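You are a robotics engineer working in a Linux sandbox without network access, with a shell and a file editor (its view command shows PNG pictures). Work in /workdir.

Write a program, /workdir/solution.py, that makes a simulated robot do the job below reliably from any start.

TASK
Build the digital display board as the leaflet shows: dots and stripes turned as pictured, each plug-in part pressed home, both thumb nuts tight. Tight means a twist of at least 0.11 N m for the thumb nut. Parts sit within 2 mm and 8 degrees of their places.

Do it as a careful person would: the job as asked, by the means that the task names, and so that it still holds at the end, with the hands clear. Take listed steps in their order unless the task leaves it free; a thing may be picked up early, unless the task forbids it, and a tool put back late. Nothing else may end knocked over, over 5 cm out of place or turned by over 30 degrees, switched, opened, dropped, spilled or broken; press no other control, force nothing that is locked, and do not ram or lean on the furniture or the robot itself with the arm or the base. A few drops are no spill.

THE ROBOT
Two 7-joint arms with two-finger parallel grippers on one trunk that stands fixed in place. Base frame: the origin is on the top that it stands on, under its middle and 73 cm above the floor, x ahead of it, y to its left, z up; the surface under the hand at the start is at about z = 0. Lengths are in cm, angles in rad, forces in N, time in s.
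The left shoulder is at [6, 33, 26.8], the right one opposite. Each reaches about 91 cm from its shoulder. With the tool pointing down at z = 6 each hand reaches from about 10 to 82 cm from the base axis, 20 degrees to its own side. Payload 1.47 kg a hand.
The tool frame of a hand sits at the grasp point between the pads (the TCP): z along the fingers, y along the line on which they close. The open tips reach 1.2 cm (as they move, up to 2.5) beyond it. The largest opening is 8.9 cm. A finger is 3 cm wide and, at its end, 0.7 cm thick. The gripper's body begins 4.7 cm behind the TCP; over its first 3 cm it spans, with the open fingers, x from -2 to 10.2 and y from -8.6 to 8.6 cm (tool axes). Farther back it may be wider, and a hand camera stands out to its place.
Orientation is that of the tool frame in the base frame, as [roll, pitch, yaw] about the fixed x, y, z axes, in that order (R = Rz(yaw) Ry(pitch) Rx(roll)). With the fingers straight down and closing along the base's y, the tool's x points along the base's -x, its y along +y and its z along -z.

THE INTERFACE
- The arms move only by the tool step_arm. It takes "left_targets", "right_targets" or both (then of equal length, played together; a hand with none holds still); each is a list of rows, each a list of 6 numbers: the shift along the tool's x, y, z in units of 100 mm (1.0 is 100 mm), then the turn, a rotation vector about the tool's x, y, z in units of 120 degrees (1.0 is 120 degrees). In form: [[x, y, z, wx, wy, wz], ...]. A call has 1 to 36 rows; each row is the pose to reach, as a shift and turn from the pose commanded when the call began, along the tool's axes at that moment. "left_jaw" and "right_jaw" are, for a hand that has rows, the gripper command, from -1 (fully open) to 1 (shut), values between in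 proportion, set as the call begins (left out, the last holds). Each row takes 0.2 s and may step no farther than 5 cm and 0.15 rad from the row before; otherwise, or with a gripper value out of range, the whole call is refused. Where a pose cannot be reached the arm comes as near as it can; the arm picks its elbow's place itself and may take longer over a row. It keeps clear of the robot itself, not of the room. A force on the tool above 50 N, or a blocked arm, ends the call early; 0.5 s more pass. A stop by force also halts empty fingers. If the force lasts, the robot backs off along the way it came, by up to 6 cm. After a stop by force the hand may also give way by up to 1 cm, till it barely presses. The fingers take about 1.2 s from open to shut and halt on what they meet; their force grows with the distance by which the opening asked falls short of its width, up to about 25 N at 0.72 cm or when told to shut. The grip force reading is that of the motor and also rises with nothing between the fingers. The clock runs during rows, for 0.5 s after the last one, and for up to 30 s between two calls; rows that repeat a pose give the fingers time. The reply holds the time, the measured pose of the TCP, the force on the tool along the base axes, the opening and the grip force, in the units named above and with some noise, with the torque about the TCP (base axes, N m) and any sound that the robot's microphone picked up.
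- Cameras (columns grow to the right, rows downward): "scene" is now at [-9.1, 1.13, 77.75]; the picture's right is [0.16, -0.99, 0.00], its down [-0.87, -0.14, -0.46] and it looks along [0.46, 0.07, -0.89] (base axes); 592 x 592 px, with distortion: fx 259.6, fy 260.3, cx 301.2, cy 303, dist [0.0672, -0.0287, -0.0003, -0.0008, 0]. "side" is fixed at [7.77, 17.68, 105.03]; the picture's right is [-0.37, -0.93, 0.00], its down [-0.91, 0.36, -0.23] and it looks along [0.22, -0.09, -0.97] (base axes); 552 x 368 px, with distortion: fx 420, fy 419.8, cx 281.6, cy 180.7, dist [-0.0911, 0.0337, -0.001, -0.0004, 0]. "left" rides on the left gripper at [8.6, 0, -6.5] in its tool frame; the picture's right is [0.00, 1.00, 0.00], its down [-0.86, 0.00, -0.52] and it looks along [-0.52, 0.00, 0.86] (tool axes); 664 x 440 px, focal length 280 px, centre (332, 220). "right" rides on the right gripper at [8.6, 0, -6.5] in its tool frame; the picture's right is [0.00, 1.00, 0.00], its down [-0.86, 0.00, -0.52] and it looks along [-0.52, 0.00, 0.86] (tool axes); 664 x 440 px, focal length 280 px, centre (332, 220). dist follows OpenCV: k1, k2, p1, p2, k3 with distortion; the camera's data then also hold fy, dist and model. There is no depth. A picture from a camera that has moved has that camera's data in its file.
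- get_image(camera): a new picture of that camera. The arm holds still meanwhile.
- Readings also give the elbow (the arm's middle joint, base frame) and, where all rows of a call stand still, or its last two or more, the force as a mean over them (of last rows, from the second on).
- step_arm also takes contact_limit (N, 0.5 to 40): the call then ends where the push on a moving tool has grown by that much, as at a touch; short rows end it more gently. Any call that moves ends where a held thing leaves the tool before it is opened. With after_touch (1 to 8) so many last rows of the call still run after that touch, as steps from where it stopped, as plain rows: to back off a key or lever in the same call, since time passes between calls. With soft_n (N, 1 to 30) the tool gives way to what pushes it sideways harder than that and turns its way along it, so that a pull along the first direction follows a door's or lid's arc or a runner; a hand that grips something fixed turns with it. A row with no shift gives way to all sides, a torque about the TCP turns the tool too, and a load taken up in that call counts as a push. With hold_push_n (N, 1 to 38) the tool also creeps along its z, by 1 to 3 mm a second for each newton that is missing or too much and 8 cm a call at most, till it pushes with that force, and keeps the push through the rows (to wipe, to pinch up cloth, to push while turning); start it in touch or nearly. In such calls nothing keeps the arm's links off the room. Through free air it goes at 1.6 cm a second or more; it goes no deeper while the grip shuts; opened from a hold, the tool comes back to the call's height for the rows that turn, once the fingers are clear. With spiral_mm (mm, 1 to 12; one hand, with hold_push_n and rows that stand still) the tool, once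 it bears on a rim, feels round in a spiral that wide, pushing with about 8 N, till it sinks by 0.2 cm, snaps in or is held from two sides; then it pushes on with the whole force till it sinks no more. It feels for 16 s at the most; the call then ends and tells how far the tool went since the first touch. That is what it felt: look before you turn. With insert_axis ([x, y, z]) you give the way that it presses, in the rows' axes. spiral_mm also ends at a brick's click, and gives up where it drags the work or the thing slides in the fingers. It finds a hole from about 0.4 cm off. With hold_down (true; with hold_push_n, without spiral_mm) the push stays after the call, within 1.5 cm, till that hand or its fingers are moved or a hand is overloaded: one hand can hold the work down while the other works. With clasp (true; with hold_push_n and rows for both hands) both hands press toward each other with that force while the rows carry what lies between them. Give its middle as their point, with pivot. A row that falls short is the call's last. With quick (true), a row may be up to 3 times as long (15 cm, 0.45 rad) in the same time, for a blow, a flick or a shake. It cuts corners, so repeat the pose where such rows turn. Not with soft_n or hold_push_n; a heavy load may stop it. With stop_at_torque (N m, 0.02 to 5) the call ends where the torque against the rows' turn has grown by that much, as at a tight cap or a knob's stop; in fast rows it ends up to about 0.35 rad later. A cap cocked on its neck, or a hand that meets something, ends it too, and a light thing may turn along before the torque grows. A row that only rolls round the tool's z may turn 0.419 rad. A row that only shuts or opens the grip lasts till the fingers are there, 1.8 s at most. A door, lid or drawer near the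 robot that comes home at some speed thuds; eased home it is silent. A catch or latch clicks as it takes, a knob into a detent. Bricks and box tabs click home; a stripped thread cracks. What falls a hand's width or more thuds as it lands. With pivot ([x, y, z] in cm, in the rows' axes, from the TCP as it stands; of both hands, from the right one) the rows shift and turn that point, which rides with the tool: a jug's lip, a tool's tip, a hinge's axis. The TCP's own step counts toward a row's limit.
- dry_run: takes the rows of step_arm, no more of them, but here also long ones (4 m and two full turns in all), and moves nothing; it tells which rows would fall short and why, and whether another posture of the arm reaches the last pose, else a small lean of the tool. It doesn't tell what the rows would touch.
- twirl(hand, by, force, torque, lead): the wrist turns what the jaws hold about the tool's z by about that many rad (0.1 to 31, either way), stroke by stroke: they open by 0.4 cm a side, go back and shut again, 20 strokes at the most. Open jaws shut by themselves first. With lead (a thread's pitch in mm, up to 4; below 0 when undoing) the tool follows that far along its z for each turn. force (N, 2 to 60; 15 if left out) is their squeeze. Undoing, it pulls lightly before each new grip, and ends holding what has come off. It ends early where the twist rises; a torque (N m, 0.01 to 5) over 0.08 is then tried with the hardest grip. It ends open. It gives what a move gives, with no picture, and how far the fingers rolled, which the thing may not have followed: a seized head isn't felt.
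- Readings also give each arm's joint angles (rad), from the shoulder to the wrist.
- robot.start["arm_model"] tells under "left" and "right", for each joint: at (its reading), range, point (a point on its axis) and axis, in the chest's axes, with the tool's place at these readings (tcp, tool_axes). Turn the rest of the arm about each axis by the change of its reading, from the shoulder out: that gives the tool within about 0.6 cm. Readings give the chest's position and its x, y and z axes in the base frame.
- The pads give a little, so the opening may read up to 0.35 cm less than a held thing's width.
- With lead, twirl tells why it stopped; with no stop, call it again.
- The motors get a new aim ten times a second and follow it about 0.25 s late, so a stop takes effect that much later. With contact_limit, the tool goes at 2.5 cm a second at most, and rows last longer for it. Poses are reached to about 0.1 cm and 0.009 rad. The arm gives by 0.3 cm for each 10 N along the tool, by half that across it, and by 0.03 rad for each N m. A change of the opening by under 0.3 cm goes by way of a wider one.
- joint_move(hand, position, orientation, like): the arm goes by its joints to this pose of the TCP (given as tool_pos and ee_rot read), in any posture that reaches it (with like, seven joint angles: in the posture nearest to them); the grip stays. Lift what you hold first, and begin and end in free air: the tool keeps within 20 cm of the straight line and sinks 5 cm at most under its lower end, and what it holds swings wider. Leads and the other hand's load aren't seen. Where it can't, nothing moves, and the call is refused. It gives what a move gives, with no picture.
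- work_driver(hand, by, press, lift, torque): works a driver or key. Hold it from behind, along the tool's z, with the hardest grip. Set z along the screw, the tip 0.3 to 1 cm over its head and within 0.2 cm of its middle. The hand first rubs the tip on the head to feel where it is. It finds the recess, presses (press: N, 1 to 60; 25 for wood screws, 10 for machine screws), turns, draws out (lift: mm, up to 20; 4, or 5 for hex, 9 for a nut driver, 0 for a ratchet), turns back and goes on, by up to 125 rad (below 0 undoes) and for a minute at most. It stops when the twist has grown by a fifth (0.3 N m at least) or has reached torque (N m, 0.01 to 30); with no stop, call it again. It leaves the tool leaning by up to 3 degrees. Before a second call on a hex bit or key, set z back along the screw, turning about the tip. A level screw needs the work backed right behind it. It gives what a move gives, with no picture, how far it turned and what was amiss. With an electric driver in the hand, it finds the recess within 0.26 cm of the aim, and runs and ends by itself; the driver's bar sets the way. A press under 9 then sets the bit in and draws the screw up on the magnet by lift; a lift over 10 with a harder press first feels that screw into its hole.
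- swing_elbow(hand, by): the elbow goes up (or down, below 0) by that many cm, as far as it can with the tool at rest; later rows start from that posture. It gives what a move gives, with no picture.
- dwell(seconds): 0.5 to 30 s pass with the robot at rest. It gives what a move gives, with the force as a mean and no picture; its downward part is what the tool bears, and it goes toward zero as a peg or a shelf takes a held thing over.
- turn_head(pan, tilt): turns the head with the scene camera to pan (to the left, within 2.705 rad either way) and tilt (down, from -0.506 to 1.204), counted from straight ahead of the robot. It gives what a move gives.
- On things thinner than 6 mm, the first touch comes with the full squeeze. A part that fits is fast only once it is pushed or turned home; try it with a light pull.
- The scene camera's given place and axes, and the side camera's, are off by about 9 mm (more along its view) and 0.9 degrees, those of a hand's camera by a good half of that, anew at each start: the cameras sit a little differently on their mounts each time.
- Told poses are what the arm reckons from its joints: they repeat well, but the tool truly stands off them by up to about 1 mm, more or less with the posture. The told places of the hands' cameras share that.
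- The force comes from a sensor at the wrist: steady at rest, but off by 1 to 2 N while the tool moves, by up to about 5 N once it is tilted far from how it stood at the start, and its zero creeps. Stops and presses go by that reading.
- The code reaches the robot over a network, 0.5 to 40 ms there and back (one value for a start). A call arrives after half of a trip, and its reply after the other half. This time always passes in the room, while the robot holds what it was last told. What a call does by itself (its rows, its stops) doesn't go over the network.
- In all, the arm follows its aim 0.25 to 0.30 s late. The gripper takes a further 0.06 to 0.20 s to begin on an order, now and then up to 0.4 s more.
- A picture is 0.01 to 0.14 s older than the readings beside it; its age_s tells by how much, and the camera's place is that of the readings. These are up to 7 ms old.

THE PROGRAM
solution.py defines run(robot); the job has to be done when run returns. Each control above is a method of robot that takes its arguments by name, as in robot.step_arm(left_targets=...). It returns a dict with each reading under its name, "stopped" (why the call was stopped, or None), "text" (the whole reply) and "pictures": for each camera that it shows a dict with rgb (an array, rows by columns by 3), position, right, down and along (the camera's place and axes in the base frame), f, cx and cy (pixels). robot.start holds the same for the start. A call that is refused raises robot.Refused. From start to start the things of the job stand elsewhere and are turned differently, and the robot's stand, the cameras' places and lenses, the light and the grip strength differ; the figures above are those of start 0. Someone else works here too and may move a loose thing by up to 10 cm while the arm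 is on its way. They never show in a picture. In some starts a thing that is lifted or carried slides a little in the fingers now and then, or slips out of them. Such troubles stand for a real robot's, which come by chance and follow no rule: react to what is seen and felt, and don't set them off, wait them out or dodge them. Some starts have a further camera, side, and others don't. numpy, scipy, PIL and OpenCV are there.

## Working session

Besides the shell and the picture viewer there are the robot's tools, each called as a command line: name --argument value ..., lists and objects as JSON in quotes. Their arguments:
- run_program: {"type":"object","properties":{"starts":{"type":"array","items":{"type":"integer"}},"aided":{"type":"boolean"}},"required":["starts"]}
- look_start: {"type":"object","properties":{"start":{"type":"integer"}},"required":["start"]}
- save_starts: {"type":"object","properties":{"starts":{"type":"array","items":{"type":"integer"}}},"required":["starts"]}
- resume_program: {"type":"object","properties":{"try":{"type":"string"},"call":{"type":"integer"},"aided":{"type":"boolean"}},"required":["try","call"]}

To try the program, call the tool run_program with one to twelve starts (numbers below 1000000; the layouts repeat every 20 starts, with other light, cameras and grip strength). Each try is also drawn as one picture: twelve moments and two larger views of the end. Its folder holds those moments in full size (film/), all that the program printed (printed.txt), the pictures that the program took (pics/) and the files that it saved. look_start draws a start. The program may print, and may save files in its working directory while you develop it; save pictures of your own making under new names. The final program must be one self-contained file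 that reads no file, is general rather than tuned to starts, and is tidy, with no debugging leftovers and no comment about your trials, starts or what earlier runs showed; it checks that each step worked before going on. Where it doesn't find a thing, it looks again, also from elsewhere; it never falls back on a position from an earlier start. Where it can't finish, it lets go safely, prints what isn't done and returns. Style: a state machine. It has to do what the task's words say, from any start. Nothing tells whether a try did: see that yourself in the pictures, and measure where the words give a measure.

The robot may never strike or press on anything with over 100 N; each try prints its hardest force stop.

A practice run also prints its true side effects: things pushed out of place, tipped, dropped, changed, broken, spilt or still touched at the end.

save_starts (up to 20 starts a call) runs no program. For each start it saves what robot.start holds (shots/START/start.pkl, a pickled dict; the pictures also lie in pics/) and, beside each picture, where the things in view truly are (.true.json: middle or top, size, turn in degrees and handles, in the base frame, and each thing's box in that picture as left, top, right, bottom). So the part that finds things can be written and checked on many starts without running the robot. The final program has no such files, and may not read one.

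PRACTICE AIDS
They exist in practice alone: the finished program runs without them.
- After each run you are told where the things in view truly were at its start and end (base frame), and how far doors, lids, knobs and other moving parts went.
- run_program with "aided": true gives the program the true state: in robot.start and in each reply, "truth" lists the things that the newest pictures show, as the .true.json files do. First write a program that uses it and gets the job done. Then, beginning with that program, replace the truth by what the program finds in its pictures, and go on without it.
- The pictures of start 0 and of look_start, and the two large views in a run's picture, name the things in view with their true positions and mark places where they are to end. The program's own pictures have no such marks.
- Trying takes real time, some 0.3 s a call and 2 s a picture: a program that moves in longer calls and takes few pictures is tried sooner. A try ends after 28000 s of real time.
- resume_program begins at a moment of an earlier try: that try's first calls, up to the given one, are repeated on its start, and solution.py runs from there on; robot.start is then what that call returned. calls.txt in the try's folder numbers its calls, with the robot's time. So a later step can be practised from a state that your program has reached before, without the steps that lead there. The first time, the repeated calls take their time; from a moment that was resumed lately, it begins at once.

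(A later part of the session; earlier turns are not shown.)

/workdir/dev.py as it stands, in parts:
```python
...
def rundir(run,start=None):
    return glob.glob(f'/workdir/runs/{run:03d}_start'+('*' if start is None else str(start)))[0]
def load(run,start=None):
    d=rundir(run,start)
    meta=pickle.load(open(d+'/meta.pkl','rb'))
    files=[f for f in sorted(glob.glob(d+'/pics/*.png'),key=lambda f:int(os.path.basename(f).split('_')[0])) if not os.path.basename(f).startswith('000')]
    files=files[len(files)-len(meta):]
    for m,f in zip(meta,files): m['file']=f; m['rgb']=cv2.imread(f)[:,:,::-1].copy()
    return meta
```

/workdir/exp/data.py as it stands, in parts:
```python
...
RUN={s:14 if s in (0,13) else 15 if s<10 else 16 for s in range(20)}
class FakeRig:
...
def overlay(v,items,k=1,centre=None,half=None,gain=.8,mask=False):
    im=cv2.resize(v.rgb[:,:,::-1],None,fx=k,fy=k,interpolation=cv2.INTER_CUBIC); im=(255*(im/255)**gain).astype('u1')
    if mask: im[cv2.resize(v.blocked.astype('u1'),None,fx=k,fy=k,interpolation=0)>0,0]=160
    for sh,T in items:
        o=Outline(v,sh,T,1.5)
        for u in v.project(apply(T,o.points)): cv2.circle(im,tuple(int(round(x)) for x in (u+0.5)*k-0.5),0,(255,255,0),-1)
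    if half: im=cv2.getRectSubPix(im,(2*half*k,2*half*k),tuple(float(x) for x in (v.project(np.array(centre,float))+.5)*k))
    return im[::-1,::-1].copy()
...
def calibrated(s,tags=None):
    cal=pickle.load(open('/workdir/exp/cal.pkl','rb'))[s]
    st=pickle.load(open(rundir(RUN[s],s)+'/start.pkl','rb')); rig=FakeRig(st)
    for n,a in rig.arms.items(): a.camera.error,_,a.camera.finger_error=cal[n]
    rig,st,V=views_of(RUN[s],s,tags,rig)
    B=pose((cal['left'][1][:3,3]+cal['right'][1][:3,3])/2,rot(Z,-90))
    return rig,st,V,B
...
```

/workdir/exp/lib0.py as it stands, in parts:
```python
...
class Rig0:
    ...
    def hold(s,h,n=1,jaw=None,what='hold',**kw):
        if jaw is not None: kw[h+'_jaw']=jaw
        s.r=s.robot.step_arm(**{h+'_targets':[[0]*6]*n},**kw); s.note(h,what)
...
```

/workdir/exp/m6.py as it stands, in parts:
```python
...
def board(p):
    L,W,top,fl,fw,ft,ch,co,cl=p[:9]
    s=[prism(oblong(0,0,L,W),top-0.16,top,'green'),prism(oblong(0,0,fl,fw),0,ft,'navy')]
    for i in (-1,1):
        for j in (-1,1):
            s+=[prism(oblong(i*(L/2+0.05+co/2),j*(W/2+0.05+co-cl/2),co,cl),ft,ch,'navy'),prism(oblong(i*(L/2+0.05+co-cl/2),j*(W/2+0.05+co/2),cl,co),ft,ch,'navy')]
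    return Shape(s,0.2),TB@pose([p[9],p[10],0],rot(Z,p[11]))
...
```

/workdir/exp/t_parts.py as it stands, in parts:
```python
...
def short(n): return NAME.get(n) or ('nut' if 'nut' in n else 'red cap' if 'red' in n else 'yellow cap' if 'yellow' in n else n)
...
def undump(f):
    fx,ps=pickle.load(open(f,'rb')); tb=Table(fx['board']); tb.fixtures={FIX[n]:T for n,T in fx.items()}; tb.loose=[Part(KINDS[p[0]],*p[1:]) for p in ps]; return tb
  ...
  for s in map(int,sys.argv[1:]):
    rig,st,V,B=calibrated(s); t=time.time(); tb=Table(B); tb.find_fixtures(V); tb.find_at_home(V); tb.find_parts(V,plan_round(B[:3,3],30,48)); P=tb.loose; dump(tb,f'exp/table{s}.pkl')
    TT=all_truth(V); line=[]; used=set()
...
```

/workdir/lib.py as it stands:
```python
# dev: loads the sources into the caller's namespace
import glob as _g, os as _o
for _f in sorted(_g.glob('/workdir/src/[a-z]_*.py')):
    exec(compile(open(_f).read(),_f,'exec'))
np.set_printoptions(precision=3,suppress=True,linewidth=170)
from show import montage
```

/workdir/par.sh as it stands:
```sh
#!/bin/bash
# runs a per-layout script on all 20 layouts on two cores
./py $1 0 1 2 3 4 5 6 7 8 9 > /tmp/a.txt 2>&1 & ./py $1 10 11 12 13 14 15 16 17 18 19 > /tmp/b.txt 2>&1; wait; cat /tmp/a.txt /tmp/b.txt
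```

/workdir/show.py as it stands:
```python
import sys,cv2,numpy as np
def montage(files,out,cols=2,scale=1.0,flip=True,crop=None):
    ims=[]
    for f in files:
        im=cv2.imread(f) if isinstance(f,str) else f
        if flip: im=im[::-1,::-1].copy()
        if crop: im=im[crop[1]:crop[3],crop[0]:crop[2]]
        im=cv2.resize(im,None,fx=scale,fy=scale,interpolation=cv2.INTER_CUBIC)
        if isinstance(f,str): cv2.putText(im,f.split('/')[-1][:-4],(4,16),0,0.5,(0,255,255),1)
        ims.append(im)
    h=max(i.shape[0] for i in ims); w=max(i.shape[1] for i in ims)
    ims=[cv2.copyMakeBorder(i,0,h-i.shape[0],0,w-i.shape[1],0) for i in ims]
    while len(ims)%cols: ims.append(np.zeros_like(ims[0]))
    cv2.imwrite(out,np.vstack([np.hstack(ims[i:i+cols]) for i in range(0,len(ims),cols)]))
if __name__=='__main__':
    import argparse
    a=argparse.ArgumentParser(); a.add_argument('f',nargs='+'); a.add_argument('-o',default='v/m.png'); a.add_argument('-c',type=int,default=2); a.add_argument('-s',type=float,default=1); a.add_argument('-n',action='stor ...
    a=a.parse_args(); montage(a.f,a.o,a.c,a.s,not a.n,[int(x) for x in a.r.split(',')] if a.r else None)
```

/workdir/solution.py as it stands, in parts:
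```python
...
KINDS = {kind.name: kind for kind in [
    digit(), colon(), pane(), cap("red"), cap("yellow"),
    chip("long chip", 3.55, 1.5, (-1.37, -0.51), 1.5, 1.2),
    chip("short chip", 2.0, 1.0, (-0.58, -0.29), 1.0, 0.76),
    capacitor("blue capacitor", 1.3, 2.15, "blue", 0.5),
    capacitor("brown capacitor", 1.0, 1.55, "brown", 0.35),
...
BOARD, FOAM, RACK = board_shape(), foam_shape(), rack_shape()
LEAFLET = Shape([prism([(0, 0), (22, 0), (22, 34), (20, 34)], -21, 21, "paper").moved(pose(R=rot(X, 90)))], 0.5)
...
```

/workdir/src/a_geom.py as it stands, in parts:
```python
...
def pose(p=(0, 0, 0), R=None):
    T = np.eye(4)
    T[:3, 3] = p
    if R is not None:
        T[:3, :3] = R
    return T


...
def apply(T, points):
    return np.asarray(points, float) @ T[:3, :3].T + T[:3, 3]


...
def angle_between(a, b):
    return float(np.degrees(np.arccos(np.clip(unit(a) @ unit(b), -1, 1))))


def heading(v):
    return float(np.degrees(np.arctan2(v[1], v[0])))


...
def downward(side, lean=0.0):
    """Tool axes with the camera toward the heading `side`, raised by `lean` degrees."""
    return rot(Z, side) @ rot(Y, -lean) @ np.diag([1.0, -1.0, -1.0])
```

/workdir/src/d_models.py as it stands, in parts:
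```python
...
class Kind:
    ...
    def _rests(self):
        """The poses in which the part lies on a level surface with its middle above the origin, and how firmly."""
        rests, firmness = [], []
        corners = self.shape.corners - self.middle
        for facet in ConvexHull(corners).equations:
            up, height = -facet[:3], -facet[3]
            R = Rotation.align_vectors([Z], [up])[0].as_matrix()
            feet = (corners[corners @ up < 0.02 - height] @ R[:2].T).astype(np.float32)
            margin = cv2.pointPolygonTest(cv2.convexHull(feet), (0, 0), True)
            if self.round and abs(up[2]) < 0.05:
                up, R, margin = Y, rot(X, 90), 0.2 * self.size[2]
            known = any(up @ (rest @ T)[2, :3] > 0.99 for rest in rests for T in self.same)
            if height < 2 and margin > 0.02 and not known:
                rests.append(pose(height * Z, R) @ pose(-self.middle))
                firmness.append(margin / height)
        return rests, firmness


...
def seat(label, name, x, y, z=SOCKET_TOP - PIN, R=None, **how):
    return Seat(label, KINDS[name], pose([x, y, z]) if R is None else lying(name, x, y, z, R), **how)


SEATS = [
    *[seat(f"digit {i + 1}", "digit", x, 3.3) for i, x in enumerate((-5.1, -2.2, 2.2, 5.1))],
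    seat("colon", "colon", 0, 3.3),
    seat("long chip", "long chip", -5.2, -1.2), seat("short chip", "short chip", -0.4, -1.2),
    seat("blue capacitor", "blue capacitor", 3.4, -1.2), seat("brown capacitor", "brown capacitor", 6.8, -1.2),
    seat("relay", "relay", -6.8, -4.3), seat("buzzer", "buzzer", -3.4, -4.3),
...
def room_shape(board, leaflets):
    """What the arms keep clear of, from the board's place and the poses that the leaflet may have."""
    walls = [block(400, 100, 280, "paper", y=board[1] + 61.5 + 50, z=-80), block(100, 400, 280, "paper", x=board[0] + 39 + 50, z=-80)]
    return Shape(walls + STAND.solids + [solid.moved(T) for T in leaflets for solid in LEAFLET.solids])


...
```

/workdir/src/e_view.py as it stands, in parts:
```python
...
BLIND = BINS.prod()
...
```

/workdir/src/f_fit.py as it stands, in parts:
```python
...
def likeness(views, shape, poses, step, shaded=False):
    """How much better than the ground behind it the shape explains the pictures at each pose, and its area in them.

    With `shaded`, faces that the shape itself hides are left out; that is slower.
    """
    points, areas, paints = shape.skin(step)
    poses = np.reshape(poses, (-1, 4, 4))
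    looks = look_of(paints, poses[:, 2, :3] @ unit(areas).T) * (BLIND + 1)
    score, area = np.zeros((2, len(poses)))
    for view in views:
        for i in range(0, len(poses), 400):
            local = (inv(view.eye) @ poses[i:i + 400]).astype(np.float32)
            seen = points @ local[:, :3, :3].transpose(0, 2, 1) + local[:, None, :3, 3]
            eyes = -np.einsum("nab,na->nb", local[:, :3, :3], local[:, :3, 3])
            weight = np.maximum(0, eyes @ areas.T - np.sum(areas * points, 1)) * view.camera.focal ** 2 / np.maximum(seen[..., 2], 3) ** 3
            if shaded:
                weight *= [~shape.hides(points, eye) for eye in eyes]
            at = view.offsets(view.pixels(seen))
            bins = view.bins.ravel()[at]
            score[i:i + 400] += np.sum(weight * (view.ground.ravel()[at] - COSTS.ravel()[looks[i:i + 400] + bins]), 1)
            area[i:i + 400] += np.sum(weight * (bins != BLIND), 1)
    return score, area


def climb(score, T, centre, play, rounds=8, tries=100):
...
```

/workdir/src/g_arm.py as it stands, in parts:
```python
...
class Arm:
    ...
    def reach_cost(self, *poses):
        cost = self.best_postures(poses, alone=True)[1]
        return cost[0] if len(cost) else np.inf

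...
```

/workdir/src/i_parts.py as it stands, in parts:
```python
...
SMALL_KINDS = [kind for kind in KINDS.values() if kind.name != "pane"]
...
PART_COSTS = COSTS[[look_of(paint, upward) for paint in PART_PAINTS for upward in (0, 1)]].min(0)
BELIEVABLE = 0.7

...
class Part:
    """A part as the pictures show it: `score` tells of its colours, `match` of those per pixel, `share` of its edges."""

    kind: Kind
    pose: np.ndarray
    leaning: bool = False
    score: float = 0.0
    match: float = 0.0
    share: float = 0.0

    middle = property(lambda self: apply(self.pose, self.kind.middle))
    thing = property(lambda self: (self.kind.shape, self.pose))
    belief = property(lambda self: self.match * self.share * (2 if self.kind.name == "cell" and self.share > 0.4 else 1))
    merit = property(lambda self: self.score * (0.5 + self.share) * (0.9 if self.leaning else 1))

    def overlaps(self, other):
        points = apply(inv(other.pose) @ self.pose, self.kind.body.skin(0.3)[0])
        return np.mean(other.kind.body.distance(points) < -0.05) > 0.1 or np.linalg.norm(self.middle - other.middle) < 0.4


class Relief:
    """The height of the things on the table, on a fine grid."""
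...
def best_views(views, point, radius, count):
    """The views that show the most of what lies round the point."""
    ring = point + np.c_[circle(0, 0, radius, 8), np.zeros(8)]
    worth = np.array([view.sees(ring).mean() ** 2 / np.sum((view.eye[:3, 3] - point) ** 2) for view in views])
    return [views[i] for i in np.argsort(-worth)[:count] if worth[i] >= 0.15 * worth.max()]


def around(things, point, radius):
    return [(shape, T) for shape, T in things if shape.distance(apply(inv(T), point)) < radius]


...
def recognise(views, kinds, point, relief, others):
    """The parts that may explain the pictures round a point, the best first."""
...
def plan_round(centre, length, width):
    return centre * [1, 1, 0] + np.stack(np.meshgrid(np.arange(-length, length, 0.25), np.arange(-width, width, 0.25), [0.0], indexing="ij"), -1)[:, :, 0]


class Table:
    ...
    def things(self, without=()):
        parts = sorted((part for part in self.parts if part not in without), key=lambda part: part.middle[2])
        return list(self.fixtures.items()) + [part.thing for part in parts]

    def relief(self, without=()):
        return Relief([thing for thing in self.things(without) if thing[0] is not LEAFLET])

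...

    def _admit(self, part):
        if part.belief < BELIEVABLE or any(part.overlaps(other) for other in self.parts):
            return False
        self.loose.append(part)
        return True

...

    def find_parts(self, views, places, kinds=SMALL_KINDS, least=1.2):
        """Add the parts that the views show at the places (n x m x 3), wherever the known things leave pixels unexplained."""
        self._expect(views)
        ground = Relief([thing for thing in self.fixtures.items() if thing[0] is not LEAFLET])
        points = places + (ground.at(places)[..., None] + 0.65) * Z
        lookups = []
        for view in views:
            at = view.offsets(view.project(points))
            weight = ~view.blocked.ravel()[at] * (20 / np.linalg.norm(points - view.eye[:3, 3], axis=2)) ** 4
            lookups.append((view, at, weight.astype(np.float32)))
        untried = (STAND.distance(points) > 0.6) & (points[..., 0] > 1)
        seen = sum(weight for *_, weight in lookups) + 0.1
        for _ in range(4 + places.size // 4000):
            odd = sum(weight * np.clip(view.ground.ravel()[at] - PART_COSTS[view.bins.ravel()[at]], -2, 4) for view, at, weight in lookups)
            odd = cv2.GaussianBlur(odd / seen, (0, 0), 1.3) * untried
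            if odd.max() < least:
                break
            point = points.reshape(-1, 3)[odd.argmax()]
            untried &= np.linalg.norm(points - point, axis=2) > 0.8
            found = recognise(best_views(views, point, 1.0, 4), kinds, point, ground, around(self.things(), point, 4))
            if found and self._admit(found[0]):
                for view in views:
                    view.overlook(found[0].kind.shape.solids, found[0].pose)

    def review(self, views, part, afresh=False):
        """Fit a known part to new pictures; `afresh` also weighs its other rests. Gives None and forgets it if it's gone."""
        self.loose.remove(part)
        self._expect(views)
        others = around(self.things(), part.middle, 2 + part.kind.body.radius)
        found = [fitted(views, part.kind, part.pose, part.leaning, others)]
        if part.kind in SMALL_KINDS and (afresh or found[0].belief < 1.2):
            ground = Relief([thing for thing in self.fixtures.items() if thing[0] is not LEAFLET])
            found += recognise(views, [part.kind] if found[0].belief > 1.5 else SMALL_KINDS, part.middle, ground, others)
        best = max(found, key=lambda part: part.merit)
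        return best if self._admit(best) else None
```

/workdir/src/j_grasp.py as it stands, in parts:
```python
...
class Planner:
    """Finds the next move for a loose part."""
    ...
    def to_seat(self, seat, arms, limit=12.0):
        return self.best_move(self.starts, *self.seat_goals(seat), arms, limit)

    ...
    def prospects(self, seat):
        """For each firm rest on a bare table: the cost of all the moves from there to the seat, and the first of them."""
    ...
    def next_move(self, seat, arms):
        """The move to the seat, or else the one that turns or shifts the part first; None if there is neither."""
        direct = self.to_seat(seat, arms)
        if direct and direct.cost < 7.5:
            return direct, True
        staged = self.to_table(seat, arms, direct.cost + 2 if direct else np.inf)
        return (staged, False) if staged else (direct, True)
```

View /workdir/start0/pics/000_side.png

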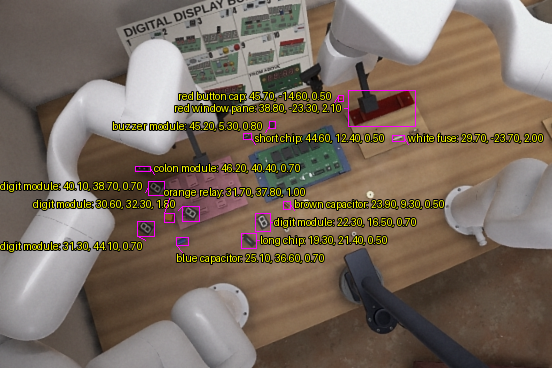

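```bash
cd /workdir && cat exp/e5.py exp/e6.py exp/plib.py; cat > /tmp/r.py <<'E'
from lib import *
for k in KINDS.values(): print(k.name,[(round(angle_between(r[:3,2],Z)),round(f,2),round(apply(r,k.middle)[2],2)) for r,f in zip(k.rests,k.firmness)])
E
./py /tmp/r.py
```

```text
TB=pose([33.07,2.28,0],rot(Z,-90))
def tool(p,side,lean,w,below,corner=0):
    """pad point on p; fingertips `below` past it"""
    Rm=downward(side,lean); return pose(np.array(p)-Rm@[corner,0,tip(w)-below],Rm)
def move(name,P,S,Gs,w,above=0.9,forces=(10,16),pre=None):
    G=min(Gs,key=lambda G:R.reach_cost(P@G,S@G)); say(name,'cost',R.reach_cost(P@G,S@G))
    R.travel(shifted(P@G,2*Z),then=[P@G],width=w+1.0); pic(R,name+' above'); R.glide(P@G,rest=1,step=1)
    R.follow([P@G],width=0,rest=2); R.glide(shifted(P@G,3*Z),rest=1)
    T=S@G; R.travel(shifted(T,(above+0.7)*Z),then=[T]); R.glide(shifted(T,above*Z),rest=1); pic(R,name+' hover'); truth(name)
    say('target',T[:3,3].round(2))
    for dz in np.arange(above-0.2,-0.65,-0.2):
        R.glide(shifted(T,dz*Z),rest=1)
        if R.force[2]>14: break
    pic(R,name+' in'); truth(name)
    R.glide(shifted(R.aim,0.3*Z),rest=1)
    R.stay(3,width=w+0.7); R.glide(shifted(R.aim,2.5*Z),rest=1); pic(R,name+' left'); truth(name)
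def both(z,w,side=0,lean=0,corner=0,below=0): return [tool([0,0,z],side+s,lean,w,below,corner) for s in (0,180)]
def run(robot):
    setup(robot); L.travel(pose([30,39,24],downward(10)))
    move('short chip',pose([44.675,12.44,0],rot(Z,85.5)),TB@pose([-0.4,-1.2,1.65]),both(0.62,1.0),1.0)
    move('buzzer',pose([45.3,5.31,0],rot(Z,-37)),TB@pose([-3.4,-4.3,1.65]),both(0.8,1.6),1.6)
    move('fuse',pose([29.75,-23.72,2.0],rot(Z,-90)),TB@pose([0.1,-4.3,2.42]),both(0,0.6,0,40,-1.5+0.35,0.33),0.6)
    move('coin',pose([29.85,-28.62,2.0],rot(Z,-90)),TB@pose([3.5,-4.3,2.6]),both(0.3,0.3),0.3,above=1.3)
    move('red button',pose([45.8,-14.63,0],rot(Z,-135)),TB@pose([6.1,-4.3,2.1]),both(0.35,1.3),1.3)
    move('spacer',pose([18.35,11.72,0]),TB@pose([-7.9,3.3,1.6]),both(1.1,1.1,90),1.1,above=3.3)
    move('spacer',pose([11.2,-3.2,0],rot(Z,90)),TB@pose([7.9,3.3,1.6]),both(1.1,1.1,90),1.1,above=3.3)
    move('pane',pose([38.8,-23.3,2.0],rot(Z,-90)),TB@pose([0,3.3,3.3]),both(-0.1,4.2),4.2,above=1.7)
    for P,u in ((pose([18.93,-11.19,0]),7.9),(pose([22.8,4.7,0],rot(Z,-90)),-7.9)):
        S=TB@pose([u,3.3,4.2]); G=min(both(0.12,1.8),key=lambda G:R.reach_cost(P@G,S@G))
        R.travel(shifted(P@G,2*Z),then=[P@G],width=2.8); pic(R,'nut above'); R.glide(P@G,rest=1,step=1)
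        R.follow([P@G],width=0,rest=2); R.glide(shifted(P@G,3*Z),rest=1)
        T=S@G; R.travel(shifted(T,1.4*Z),then=[T]); R.glide(shifted(T,0.7*Z),rest=1); pic(R,'nut hover')
        for dz in np.arange(0.55,-0.65,-0.15):
            R.glide(shifted(T,dz*Z),rest=1)
            if R.force[2]>3: break
        pic(R,'nut on'); truth('nut')
        for k in range(3):
            r=rig.call('twirl',hand='right',by=31,lead=0.7,torque=0.16); R.aim=R.pose; pic(R,'nut twirled'); truth('nut')
            if r['stopped']: break
        R.stay(3,width=2.8); R.glide(shifted(R.aim,3*Z),rest=1)
    R.travel(pose([30,2,12],downward(180,10))); pic(R,'end')
TB=pose([33.07,2.28,0],rot(Z,-90))
def tool(p,side,lean,w,below,corner=0):
    """pad point on p; fingertips `below` past it"""
    Rm=downward(side,lean); return pose(np.array(p)-Rm@[corner,0,tip(w)-below],Rm)
def move(*a,**k):
    try: _move(*a,**k)
    except Trouble as e: say('TROUBLE',e); R.stay(2,width=3)
def _move(name,P,S,Gs,w,above=0.9,forces=(10,16),pre=None):
    G=min(Gs,key=lambda G:R.reach_cost(P@G,S@G)); say(name,'cost',R.reach_cost(P@G,S@G))
    R.travel(shifted(P@G,2*Z),then=[P@G],width=w+1.0); pic(R,name+' above'); R.glide(P@G,rest=1,step=1)
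    R.follow([P@G],width=0,rest=2); R.glide(shifted(P@G,3*Z),rest=1)
    T=S@G; R.travel(shifted(T,(above+0.7)*Z),then=[T]); R.glide(shifted(T,above*Z),rest=1); pic(R,name+' hover'); truth(name)
    say('target',T[:3,3].round(2))
    for dz in np.arange(above-0.2,-0.65,-0.2):
        R.glide(shifted(T,dz*Z),rest=1)
        if R.force[2]>14: break
    pic(R,name+' in'); truth(name)
    R.glide(shifted(R.aim,0.3*Z),rest=1)
    R.stay(3,width=w+0.7); R.glide(shifted(R.aim,2.5*Z),rest=1); pic(R,name+' left'); truth(name)
def both(z,w,side=0,lean=0,corner=0,below=0): return [tool([0,0,z],side+s,lean,w,below,corner) for s in (0,180)]
def run(robot):
    setup(robot); print([(t['name'],t['centre']) for t in robot.start['truth']])
    move('coin',pose([29.85,-28.62,2.0],rot(Z,-90)),TB@pose([3.5,-4.3,2.6]),both(0.3,0.3),0.3,above=1.3)
TB=pose([33.1,2.25,0],rot(Z,-90))
def tip(w): return np.sqrt(5.5**2-(w/2-0.9)**2)-3.03
def setup(robot):
    global rig,L,R,rb
    rb=Logged(robot); rig=Rig(rb); rig.room=room_shape([33.1,2.25],pose([52,10,0]))
    L,R=rig.arms['left'],rig.arms['right']
def pic(a,tag): rb.tag=tag; return a.look()
def say(*a): print('>>',*a)
def truth(name):
    for t in rig.reading.get('truth') or []:
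        if name in t['name']: print('      truth',t['name'],t['centre'],t['yaw'],t.get('tilt'),t.get('foot_top_z'))
def down(a,by,step=0.04,**o):
    return a.follow(through([a.pose,shifted(a.pose,-by*Z)],step),rest=0,**o)
def go(a,T,**o):
    a.glide(T,rest=1,**o)
def grab(a,T,w,then=(),tag=''):
    a.travel(shifted(T,2.5*Z),then=[T,*then],width=w+1.2); pic(a,tag+' above'); go(a,T); pic(a,tag+' before')
    a.follow([T],width=0,rest=3); pic(a,tag+' closed'); a.glide(shifted(T,3*Z),rest=1); pic(a,tag+' lifted')
def probe(a,T,offs,up=0.55,depth=0.45):
    """T: tool pose at first touch"""
    for o in offs:
        S=shifted(T,np.array([o[0],o[1],0])); 
        if len(o)>2: S=pose(S[:3,3],rot(Z,o[2])@S[:3,:3])
        a.glide(shifted(S,up*Z),rest=1); f0=a.force; p0=a.pose
        a.follow(through([shifted(S,up*Z),shifted(S,-depth*Z)],0.12),rest=2)
        say('probe',o,'start',(p0[:2,3]-T[:2,3]).round(2),'end',(a.pose[:3,3]-T[:3,3]).round(2),'dF',(a.force-f0).round(1),'snap' if 'heard' in rig.reading['text'] else '')
        if a.pose[2,3]<T[2,3]-0.22: return True
        a.glide(shifted(S,up*Z),step=0.5)
def push(a,F,rows=8,**o):
    r=a.stay(rows,hold_push_n=F,**o); a.aim=a.pose; return r
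digit [(90, np.float64(0.25), np.float64(1.7)), (90, np.float64(0.34), np.float64(1.25)), (55, np.float64(0.02), np.float64(1.63)), (90, np.float64(0.34), np.float64(1.25)), (90, np.float64(0.25), np.float64(1.7)), (180, np.float64(2.94), np.float64(0.42)), (40, np.float64(0.15), np.float64(1.13)), (40, np.float64(0.15), np.float64(1.13)), (55, np.float64(0.02), np.float64(1.63)), (0, np.float64(0.62), np.float64(0.98))]
colon [(90, np.float64(0.25), np.float64(1.7)), (90, np.float64(0.85), np.float64(0.5)), (55, np.float64(0.02), np.float64(1.63)), (180, np.float64(1.18), np.float64(0.42)), (0, np.float64(0.23), np.float64(0.98))]
pane [(0, np.float64(16.8), np.float64(0.12)), (180, np.float64(16.8), np.float64(0.12))]
red cap [(90, np.float64(0.29), np.float64(0.63)), (0, np.float64(1.38), np.float64(0.46)), (180, np.float64(1.38), np.float64(0.46))]
yellow cap [(90, np.float64(0.29), np.float64(0.63)), (0, np.float64(1.38), np.float64(0.46)), (180, np.float64(1.38), np.float64(0.46))]
long chip [(72, np.float64(0.14), np.float64(1.76)), (90, np.float64(0.3), np.float64(0.75)), (72, np.float64(0.14), np.float64(1.76)), (0, np.float64(0.83), np.float64(0.78)), (90, np.float64(0.13), np.float64(1.78)), (90, np.float64(0.13), np.float64(1.78)), (90, np.float64(0.3), np.float64(0.75)), (180, np.float64(3.33), np.float64(0.22))]
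short chip [(72, np.float64(0.09), np.float64(1.02)), (90, np.float64(0.45), np.float64(0.5)), (72, np.float64(0.09), np.float64(1.02)), (0, np.float64(0.54), np.float64(0.78)), (90, np.float64(0.22), np.float64(1.0)), (90, np.float64(0.22), np.float64(1.0)), (90, np.float64(0.45), np.float64(0.5)), (180, np.float64(2.22), np.float64(0.22))]
blue capacitor [(0, np.float64(0.03), np.float64(1.62)), (90, np.float64(0.67), np.float64(0.65)), (180, np.float64(0.6), np.float64(1.08))]
brown capacitor [(0, np.float64(0.04), np.float64(1.33)), (90, np.float64(0.62), np.float64(0.5)), (180, np.float64(0.64), np.float64(0.77))]
relay [(90, np.float64(0.97), np.float64(0.75)), (90, np.float64(0.76), np.float64(0.95)), (180, np.float64(1.03), np.float64(0.73)), (0, np.float64(0.42), np.float64(1.27))]
buzzer [(48, np.float64(0.03), np.float64(0.91)), (51, np.float64(0.06), np.float64(0.92)), (51, np.float64(0.06), np.float64(0.92)), (53, np.float64(0.09), np.float64(0.92)), (48, np.float64(0.03), np.float64(0.91)), (53, np.float64(0.09), np.float64(0.92)), (90, np.float64(0.24), np.float64(0.79)), (0, np.float64(0.05), np.float64(1.02)), (53, np.float64(0.1), np.float64(0.92)), (37, np.float64(0.23), np.float64(0.85)), (180, np.float64(1.67), np.float64(0.48))]
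fuse [(90, np.float64(2.14), np.float64(0.3)), (0, np.float64(0.19), np.float64(1.6))]
cell [(90, np.float64(0.06), np.float64(0.99)), (180, np.float64(6.2), np.float64(0.16))]
spacer [(90, np.float64(0.62), np.float64(0.55)), (0, np.float64(0.64), np.float64(0.85))]
nut [(90, np.float64(0.16), np.float64(0.89)), (0, np.float64(2.48), np.float64(0.36))]
```

```bash
cd /workdir && cat > /tmp/r.py <<'E'
from t_parts import *
from collections import defaultdict
D=defaultdict(list)
for s in range(20):
    V=pickle.load(open(rundir(RUN[s],s)+'/meta.pkl','rb'))
    out={}
    for m in V:
        for t in m['truth'] or []: out[(t['name'],tuple(np.round(t['centre'],0)))]=t
    for t in out.values(): D[short(t['name'])].append((round(t['tilt']),round(t['centre'][2],1),s))
for k,v in D.items():
    c=defaultdict(list)
    for t,z,s in v: c[(t,z)].append(s)
    print(k,' '.join(f'{t}°z{z}:{len(ss) if len(ss)>2 else ss}' for (t,z),ss in sorted(c.items())))
print(t)
print(list(out.values())[0])
E
./py /tmp/r.py
```

```text
cell 6°z2.0:20
pane 0°z2.1:20
digit 0°z0.7:68 0°z1.8:4 7°z1.8:[12] 11°z0.9:[17] 17°z0.8:[1] 23°z1.2:[12] 24°z1.2:[15] 37°z0.9:3
colon 0°z0.7:16 11°z0.9:[14] 90°z0.5:[4] 90°z1.5:[12] 180°z0.7:[1]
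long chip 0°z0.5:17 4°z1.5:[18] 22°z1.1:[17] 90°z0.8:[1]
short chip 0°z0.5:17 0°z1.5:[13] 180°z0.5:[8, 11]
blue capacitor 0°z2.5:[11] 4°z1.4:[5] 90°z0.6:7 90°z0.7:10 90°z1.6:[12]
brown capacitor 5°z2.2:[17] 7°z1.0:[10] 32°z1.9:[11] 90°z0.5:17
relay 0°z1.0:17 0°z2.0:[7] 90°z0.8:[2, 14]
buzzer 0°z0.8:17 0°z1.8:[9] 2°z0.8:[7] 33°z0.6:[4]
fuse 14°z2.0:20
red cap 0°z0.5:[0, 7]
yellow cap 0°z0.5:[0]
spacer 0°z0.9:37 0°z1.9:3
0
{'name': 'coin cell', 'centre': [19.8, -37.4, 2.0], 'size': [2.0, 0.3, 2.0], 'yaw': -101.0, 'tilt': 6, 'foot_top_z': [0.9, 3.1]}
```

```bash
cd /workdir && python3 - <<'E'
import re
s=open('src/d_models.py').read()
s=s.replace("if height < 2 and margin > 0.02 and not known:","if height < 2 and (margin > 0.145 * height or up[2] > 0.999) and not known:")
open('src/d_models.py','w').write(s)
s=open('src/i_parts.py').read()
s=s.replace("""    belief = property(lambda self: self.match * self.share * (2 if self.kind.name == "cell" and self.share > 0.4 else 1))
    merit = property(lambda self: self.score * (0.5 + self.share) * (0.9 if self.leaning else 1))
""","""    belief = property(lambda self: self.match * self.share * (2 if self.kind.name == "cell" and self.share > 0.4 else 1))
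    merit = property(lambda self: self.score * (0.5 + self.share) * (0.9 if self.leaning else 1.05 if self.pose[2, 2] > 0.99 else 1))
""")
s=s.replace("""    def _admit(self, part):
        if part.belief < BELIEVABLE or any(part.overlaps(other) for other in self.parts):
            return False
""","""    def count(self, kind):
        return sum(part.kind is kind and part.belief > SURE for part in self.loose) + sum(seat.kind is kind for seat in self.seated)

    def missing(self):
        return [kind for kind in SMALL_KINDS if self.count(kind) < sum(seat.kind is kind for seat in SEATS)]

    def _admit(self, part):
        if part.belief < BELIEVABLE or any(part.overlaps(other) for other in self.parts):
            return False
""")
s=s.replace("BELIEVABLE = 0.7","BELIEVABLE, SURE = 0.7, 1.2")
s=s.replace("""    def find_parts(self, views, places, kinds=SMALL_KINDS, least=1.2):""","""    def find_parts(self, views, places, least=1.2):""")
s=s.replace("""            found = recognise(best_views(views, point, 1.0, 4), kinds, point, ground, around(self.things(), point, 4))
""","""            kinds = [kind for kind in SMALL_KINDS if kind.name != "cell" or kind in self.missing()]
            found = recognise(best_views(views, point, 1.0, 4), kinds, point, ground, around(self.things(), point, 4))
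""")
s=s.replace("found[0].belief < 1.2","found[0].belief < SURE")
open('src/i_parts.py','w').write(s)
s=open('exp/t_parts.py').read()
s=s.replace("tb.find_parts(V,plan_round(B[:3,3],30,48));","tb.find_parts(V,plan_round(B[:3,3],30,48)); tb.missing() and tb.find_parts(V,plan_round(B[:3,3],30,48),0.5);")
open('exp/t_parts.py','w').write(s)
E
./par.sh exp/t_parts.py
```

```text
0 18 s min b1.5 |   extra: long chip 41,-22 m1.1 s0.88 | fuse 4,2 m1.5 s0.49 | spacer 41,-25 m1.8 s0.59 [2, 1, 1]
1 19 s min b1.8 | digit->digit d=0.2 t=17/0 y=116.0/-63 m=4.4 s=0.45 0  extra:  [2, 1, 1]
2 19 s min b1.7 |   extra:  [2, 1, 1]
3 14 s min b1.7 |   extra: fuse 5,2 m2.5 s0.51 [2, 1, 1]
4 18 s min b2.8 |   extra: fuse 5,2 m2.3 s0.38 | short chip 26,15 m1.6 s0.44 [2, 1, 1]
5 20 s min b1.6 |   extra: fuse 31,15 m2.3 s0.47 [2, 1, 1]
6 16 s min b2.2 |   extra: spacer 41,-27 m2.0 s0.65 [2, 1, 1]
7 21 s min b2.1 | buzzer->buzzer d=0.5 t=2/180 y=22.0/131 m=3.3 s=0.72 0  extra:  [2, 1, 1]
8 16 s min b1.8 |   extra:  [2, 1, 1]
9 15 s min b2.1 |   extra: short chip 22,28 m2.6 s0.32 [2, 1, 1]
10 20 s min b1.3 |   extra: spacer 5,0 m1.9 s0.38 [2, 1, 1]
11 21 s min b1.2 | brown capacitor->brown capacitor d=0.1 t=32/31 y=165.0/151 m=2.7 s=0.71 1  extra: spacer 41,-23 m2.4 s0.45 [2, 1, 1]
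12 18 s min b2.0 | colon->colon d=0.5 t=90/90 y=-178.0/-34 m=4.4 s=0.87 0  extra: digit 41,25 m3.9 s0.52 [2, 1, 1]
13 24 s min b2.1 |   extra:  [2, 1, 1]
14 18 s min b1.4 |   extra: fuse 5,1 m1.9 s0.40 | spacer 40,-23 m1.6 s0.57 [2, 1, 1]
15 19 s min b1.5 |   extra: short chip 21,14 m2.4 s0.38 | spacer 37,-34 m1.9 s0.50 [2, 1, 1]
16 18 s min b2.2 | digit->digit d=0.1 t=0/0 y=-107.0/73 m=4.8 s=0.47 0  extra: spacer 31,-33 m2.7 s0.63 [2, 1, 1]
17 52 s min b0.8 | long chip->long chip d=0.6 t=22/0 y=32.0/37 m=2.9 s=0.46 0  extra: spacer 5,0 m2.2 s0.53 [2, 1, 1]
18 19 s min b2.3 |   extra: spacer 5,1 m2.0 s0.36 | spacer 41,-32 m2.5 s0.61 | spacer 41,-34 m1.6 s0.51 [2, 1, 1]
19 50 s min b1.5 |   extra: spacer 28,-35 m3.0 s0.62 [2, 1, 1]
```

```bash
cd /workdir && cat > /tmp/r.py <<'E'
from t_parts import *
ims=[]
for s,xy in ((19,(28,-35)),(18,(41,-32)),(17,(5,0))):
    rig,st,V,B=calibrated(s); tb=undump(f'exp/table{s}.pkl')
    p=min(tb.loose,key=lambda p:np.linalg.norm(p.middle[:2]-xy)); print(p.middle,p.kind.name,p.leaning)
    for v in best_views(V,p.middle,1,4)[:3]: ims.append(overlay(v,[p.thing,(FULL_RACK,tb.fixtures[RACK]),(STAND,np.eye(4))],3,p.middle,55))
    while len(ims)%3: ims.append(ims[-1]*0)
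montage(ims,'v/m.png',3,1,flip=False)
E
./py /tmp/r.py
```

```text
[ 27.788 -35.113   1.468] spacer True
[ 40.834 -31.791   1.545] spacer False
[5.083 0.372 0.545] spacer False
```

View /workdir/v/m.png

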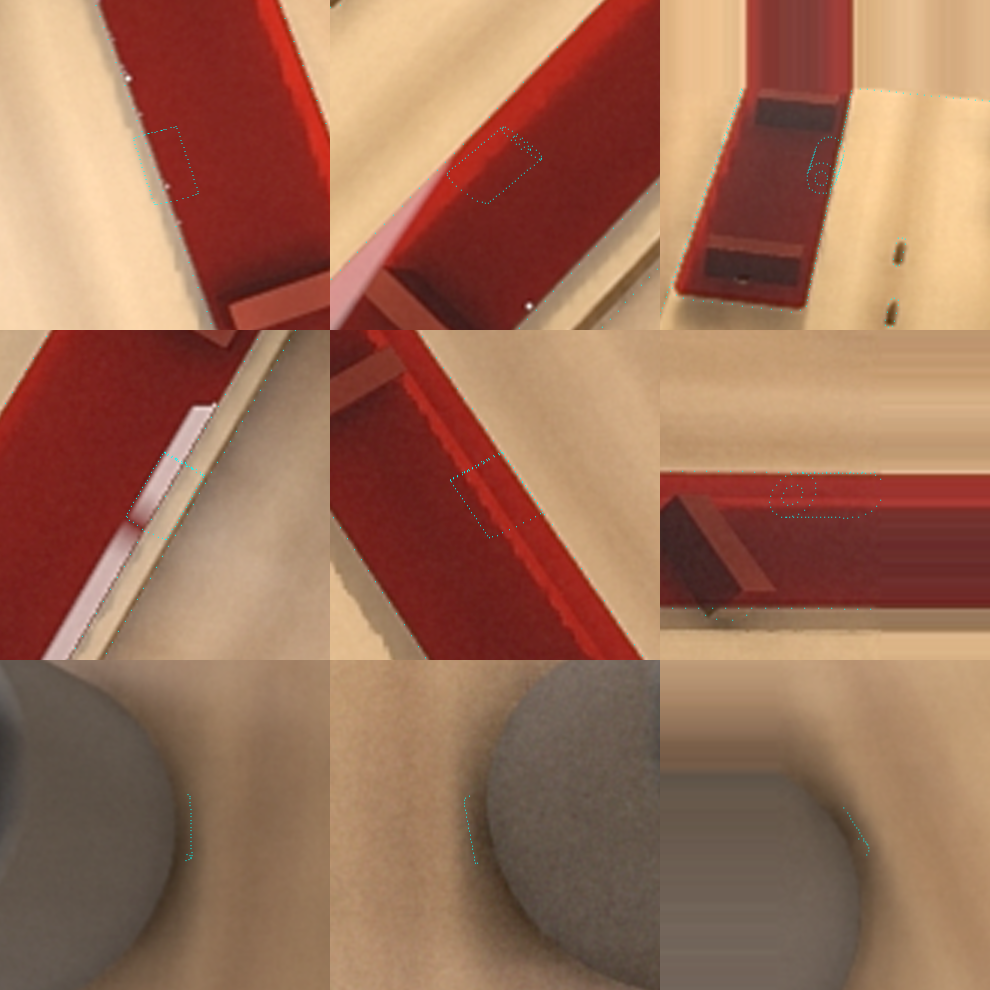

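```bash
cd /workdir && python3 - <<'E'
s=open('src/f_fit.py').read()
s=s.replace("    score, area = np.zeros((2, len(poses)))\n","    score, area, whole = np.zeros((3, len(poses)))\n")
s=s.replace("""            area[i:i + 400] += np.sum(weight * (bins != BLIND), 1)
    return score, area
""","""            area[i:i + 400] += np.sum(weight * (bins != BLIND), 1)
            whole[i:i + 400] += weight.sum(1)
    return score, np.maximum(area, whole / 2)
""")
open('src/f_fit.py','w').write(s)
E
./par.sh exp/t_parts.py
```

```text
0 21 s min b1.5 |   extra:  [2, 1, 1]
1 20 s min b1.8 | digit->digit d=0.2 t=17/0 y=116.0/-63 m=4.4 s=0.45 0  extra:  [2, 1, 1]
2 20 s min b1.9 |   extra:  [2, 1, 1]
3 14 s min b1.9 |   extra:  [2, 1, 1]
4 18 s min b2.8 |   extra:  [2, 1, 1]
5 20 s min b1.6 |   extra:  [2, 1, 1]
6 16 s min b2.1 |   extra:  [2, 1, 1]
7 18 s min b2.0 | buzzer->buzzer d=0.5 t=2/180 y=22.0/121 m=3.3 s=0.69 0  extra:  [2, 1, 1]
8 14 s min b1.3 |   extra:  [2, 1, 1]
9 14 s min b2.0 |   extra:  [2, 1, 1]
10 20 s min b1.3 |   extra:  [2, 1, 1]
11 23 s min b1.2 | brown capacitor->brown capacitor d=0.1 t=32/32 y=165.0/152 m=2.7 s=0.70 1  extra:  [2, 1, 1]
12 18 s min b2.0 | colon->colon d=0.5 t=90/90 y=-178.0/-34 m=4.4 s=0.87 0  extra:  [2, 1, 1]
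13 23 s min b1.9 |   extra:  [2, 1, 1]
14 17 s min b1.5 |   extra:  [2, 1, 1]
15 19 s min b1.3 |   extra:  [2, 1, 1]
16 17 s min b2.1 | digit->digit d=0.1 t=0/0 y=-107.0/73 m=4.8 s=0.47 0  extra:  [2, 1, 1]
17 47 s min b0.8 | long chip->long chip d=0.6 t=22/0 y=32.0/37 m=3.0 s=0.44 0  extra:  [2, 1, 1]
18 20 s min b2.3 |   extra:  [2, 1, 1]
19 50 s min b1.5 |   extra: nut 42,-14 m2.5 s0.35 [1, 1, 1]
```

```bash
cd /workdir && cat > exp/t_plan.py <<'E'
from t_parts import *
def leans(T): R=T[:3,:3]; return f'{np.degrees(np.arctan2(R[2,0],-R[2,2])):.0f}/{np.degrees(np.arcsin(R[2,1])):.0f}'
def setup(s):
    st=pickle.load(open(rundir(RUN[s],s)+'/start.pkl','rb')); rig=FakeRig(st); tb=undump(f'exp/table{s}.pkl')
    rig.room=room_shape(tb.board[:3,3],[tb.fixtures[LEAFLET]]); rig.relief=tb.relief(); return rig,tb
if __name__=='__main__':
  for s in map(int,sys.argv[1:]):
    rig,tb=setup(s); line=[]; t0=time.time(); costs=[]
    for seat in SEATS:
        C=[p for p in tb.loose if p.kind is seat.kind]
        if not C: line.append(f'NO {seat.label}'); continue
        part=max(C,key=lambda p:(p.pose[2,2]>.99,p.belief))
        for k in range(4):
            t=time.time(); m,direct=Planner(rig,tb,part).next_move(seat,list(rig.arms.values())); dt=time.time()-t
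            if m is None: line.append(f'FAIL {seat.label} {part.middle.round(0)} {dt:.0f}s'); break
            rig.busy=m.arm
            if m.cost>5.5 or not direct or dt>5: line.append(f"{seat.label}{'' if direct else ' STAGE'} {m.cost:.1f} {leans(m.start@m.hold)}>{leans(m.goal@m.hold)} {dt:.0f}s")
            if direct: costs.append(m.cost); break
            part.pose,part.leaning=m.goal,False
        tb.loose.remove(part); tb.seated[seat]=seat.place; rig.relief=tb.relief()
    print(s,f'{time.time()-t0:.0f}s',' | '.join(line),flush=True)
E
timeout 500 ./py exp/t_plan.py 0 1
```

```text
0 110s colon 5.5 30/0>30/0 0s | blue capacitor STAGE 23.2 67/0>-22/0 5s | blue capacitor STAGE 19.2 7/-0>7/-0 20s | blue capacitor STAGE 19.1 7/-0>7/-0 19s | blue capacitor STAGE 19.1 7/-0>7/-0 18s | brown capacitor STAGE 9.2 4/0>-0/-0 3s | brown capacitor STAGE 9.2 0/0>0/0 3s | brown capacitor STAGE 9.2 0/0>0/0 3s | brown capacitor STAGE 9.2 0/0>0/0 3s | fuse 6.5 30/0>30/-0 0s | right spacer 5.5 52/0>52/0 26s
1 62s FAIL colon [23. 11.  0.] 1s | long chip STAGE 21.1 0/0>0/0 3s | long chip STAGE 17.9 0/0>0/0 3s | long chip STAGE 17.9 0/0>0/0 3s | long chip STAGE 17.9 0/0>0/0 3s | blue capacitor STAGE 22.6 61/0>-30/0 6s | blue capacitor STAGE 19.3 -0/0>-0/0 8s | blue capacitor STAGE 19.3 0/-0>-0/0 8s | blue capacitor STAGE 19.3 -0/0>-0/0 7s | brown capacitor STAGE 12.0 7/0>7/0 3s | brown capacitor 5.5 68/0>-22/0 0s | fuse 6.6 31/0>30/-0 1s | red cap 4.0 -15/0>-15/0 7s
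```

```bash
cd /workdir && cat > /tmp/r.py <<'E'
from t_plan import *
rig,tb=setup(0)
for seat in SEATS[:7]:
    part=[p for p in tb.loose if p.kind is seat.kind][0]; tb.loose.remove(part); tb.seated[seat]=seat.place
rig.relief=tb.relief()
for seat in SEATS[7:9]:
    part=[p for p in tb.loose if p.kind is seat.kind][0]; print(part.middle,part.pose[:3,2],part.pose[:3,0])
    P=Planner(rig,tb,part)
    for arms in ([None],[rig.arms['left']],[rig.arms['right']]):
        t=time.time(); m=P.to_seat(seat,arms,30); print(arms[0] and arms[0].name,m and (round(m.cost,1),leans(m.start@m.hold),leans(m.goal@m.hold),heading((m.start@m.hold)[:3,0]),heading((m.goal@m.hold)[:3,0]),m.gap,m.hold[:3,3]),time.time()-t)
    print([(round(c,1),leans(m.start@m.hold),leans(m.goal@m.hold),round(angle_between(r[:3,2],Z))) for c,m,r in P.prospects(seat)])
E
./py /tmp/r.py
```

```text
[25.013 36.747  0.645] [-0.046  0.999 -0.005] [-0.983 -0.046 -0.179]
None (np.float64(6.4), '75/-0', '-15/0', -87.36677622679751, 10.287146420301891, 0.45, array([-0.297,  1.636,  4.352])) 0.08073544502258301
left None 0.09902811050415039
right None 0.08124732971191406
[(np.float64(4.8), '75/0', '-15/0', 90), (np.float64(14.2), '-15/0', '75/-0', 180)]
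[23.965  9.347  0.497] [ 0.916  0.395 -0.067] [-0.379  0.799 -0.467]
None None 0.07103610038757324
left None 0.05191493034362793
right None 0.049980878829956055
[(np.float64(5.0), '68/-0', '-22/0', 90), (np.float64(16.9), '-15/0', '75/0', 180)]
```

```bash
cd /workdir && cat > /tmp/r.py <<'E'
from t_plan import *
rig,tb=setup(0); rig.relief=Relief([]); a=rig.arms['left']
t=time.time(); n=0
for lean,z in ((75,2.6),(67.5,2.6),(60,2.7),(52.5,2.8),(-15,6),(-22,6),(-30,6),(-37,6)):
  print('lean',lean)
  for p in ((20,15),(33,2),(33,20),(40,35)) if lean>0 else ((32,-1),(32,-10)):
    row=[]
    for side in range(0,360,30):
        c=a.reach_cost(pose([*p,z],downward(side,lean))); n+=1
        row.append(f'{c:4.1f}' if np.isfinite(c) else '   .')
    print('  ',p,' '.join(row))
print((time.time()-t)/n)
print(downward(0,60)[:,2])
E
./py /tmp/r.py
```

```text
lean 75
   (20, 15)    .    .    .  3.0  2.4  2.2  2.3  2.3  3.1    .    .    .
   (33, 2)    .    .  2.0  1.9  2.8    .    .    .  2.5  3.9    .    .
   (33, 20)    .    .  2.9  2.1  2.0    .    .    .  2.4  4.4    .    .
   (40, 35)    .    .  4.2  2.3    .    .    .  2.1  4.2    .    .    .
lean 67.5
   (20, 15)    .    .    .  1.8  0.9  0.8  0.7  0.8  2.0    .    .    .
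   (33, 2)    .    .  0.5  0.3  1.3    .    .  4.1  0.6  2.0    .    .
   (33, 20)    .    .  1.9  0.5  0.4    .    .  3.6  0.7  1.8    .    .
   (40, 35)    .    .  2.1  0.7  2.8    .    .  1.4  2.7    .  2.7    .
lean 60
   (20, 15)    .    .    .  2.1  1.1  0.8  0.7  0.8  1.9    .    .    .
   (33, 2)    .    .  0.9  0.3  0.6  2.3    .  1.6  0.6  1.4  2.0  2.8
   (33, 20)    .  5.2  0.7  0.5  0.4  2.1  3.8  1.0  0.6  1.5    .    .
   (40, 35)    .    .  1.5  0.6  0.6    .    .  1.8  0.9  3.2  1.1  2.6
lean 52.5
   (20, 15)  5.5    .    .  0.8  1.3  0.9  0.7  0.7  1.1    .    .    .
   (33, 2)    .  3.0  0.4  0.2  0.6  0.4  1.3  0.4  0.6  0.7  0.3  2.1
   (33, 20)  5.4  3.3  0.6  0.4  0.4  0.8  0.8  0.5  0.5  0.8  5.0    .
   (40, 35)    .  2.0  0.9  0.6  0.3    .    .  0.6  0.3  1.4  0.7  1.7
lean -15
   (32, -1)  0.2  0.2  0.3  0.3  0.7  0.2  0.3  0.2  0.2  0.1  0.0  0.1
   (32, -10)  0.2  0.3  0.3  0.3  1.1  0.3  0.3  0.3  0.2  0.1  0.0  0.1
lean -22
   (32, -1)  0.2  0.3  0.4  0.5  0.4  0.5  0.4  0.3  0.2  0.2  0.0  0.1
   (32, -10)  0.3  0.3  0.4  0.4  0.9  0.4  0.4  0.3  0.3  0.1  0.0  0.1
lean -30
   (32, -1)  0.2  0.4  0.5  0.7  1.2  0.8  0.6  0.4  0.3  0.2  0.0  0.1
   (32, -10)  0.3  0.4  0.5  0.7  0.5  0.7  0.5  0.4  0.3  0.2  0.0  0.2
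lean -37
   (32, -1)  0.2  0.4  0.5  0.8  1.2  1.1  0.7  0.5  0.3  0.2  0.0  0.1
   (32, -10)  0.2  0.4  0.6  0.9  0.7  1.0  0.6  0.4  0.3  0.2  0.0  0.2
0.01734461635351181
[ 0.866  0.    -0.5  ]
```

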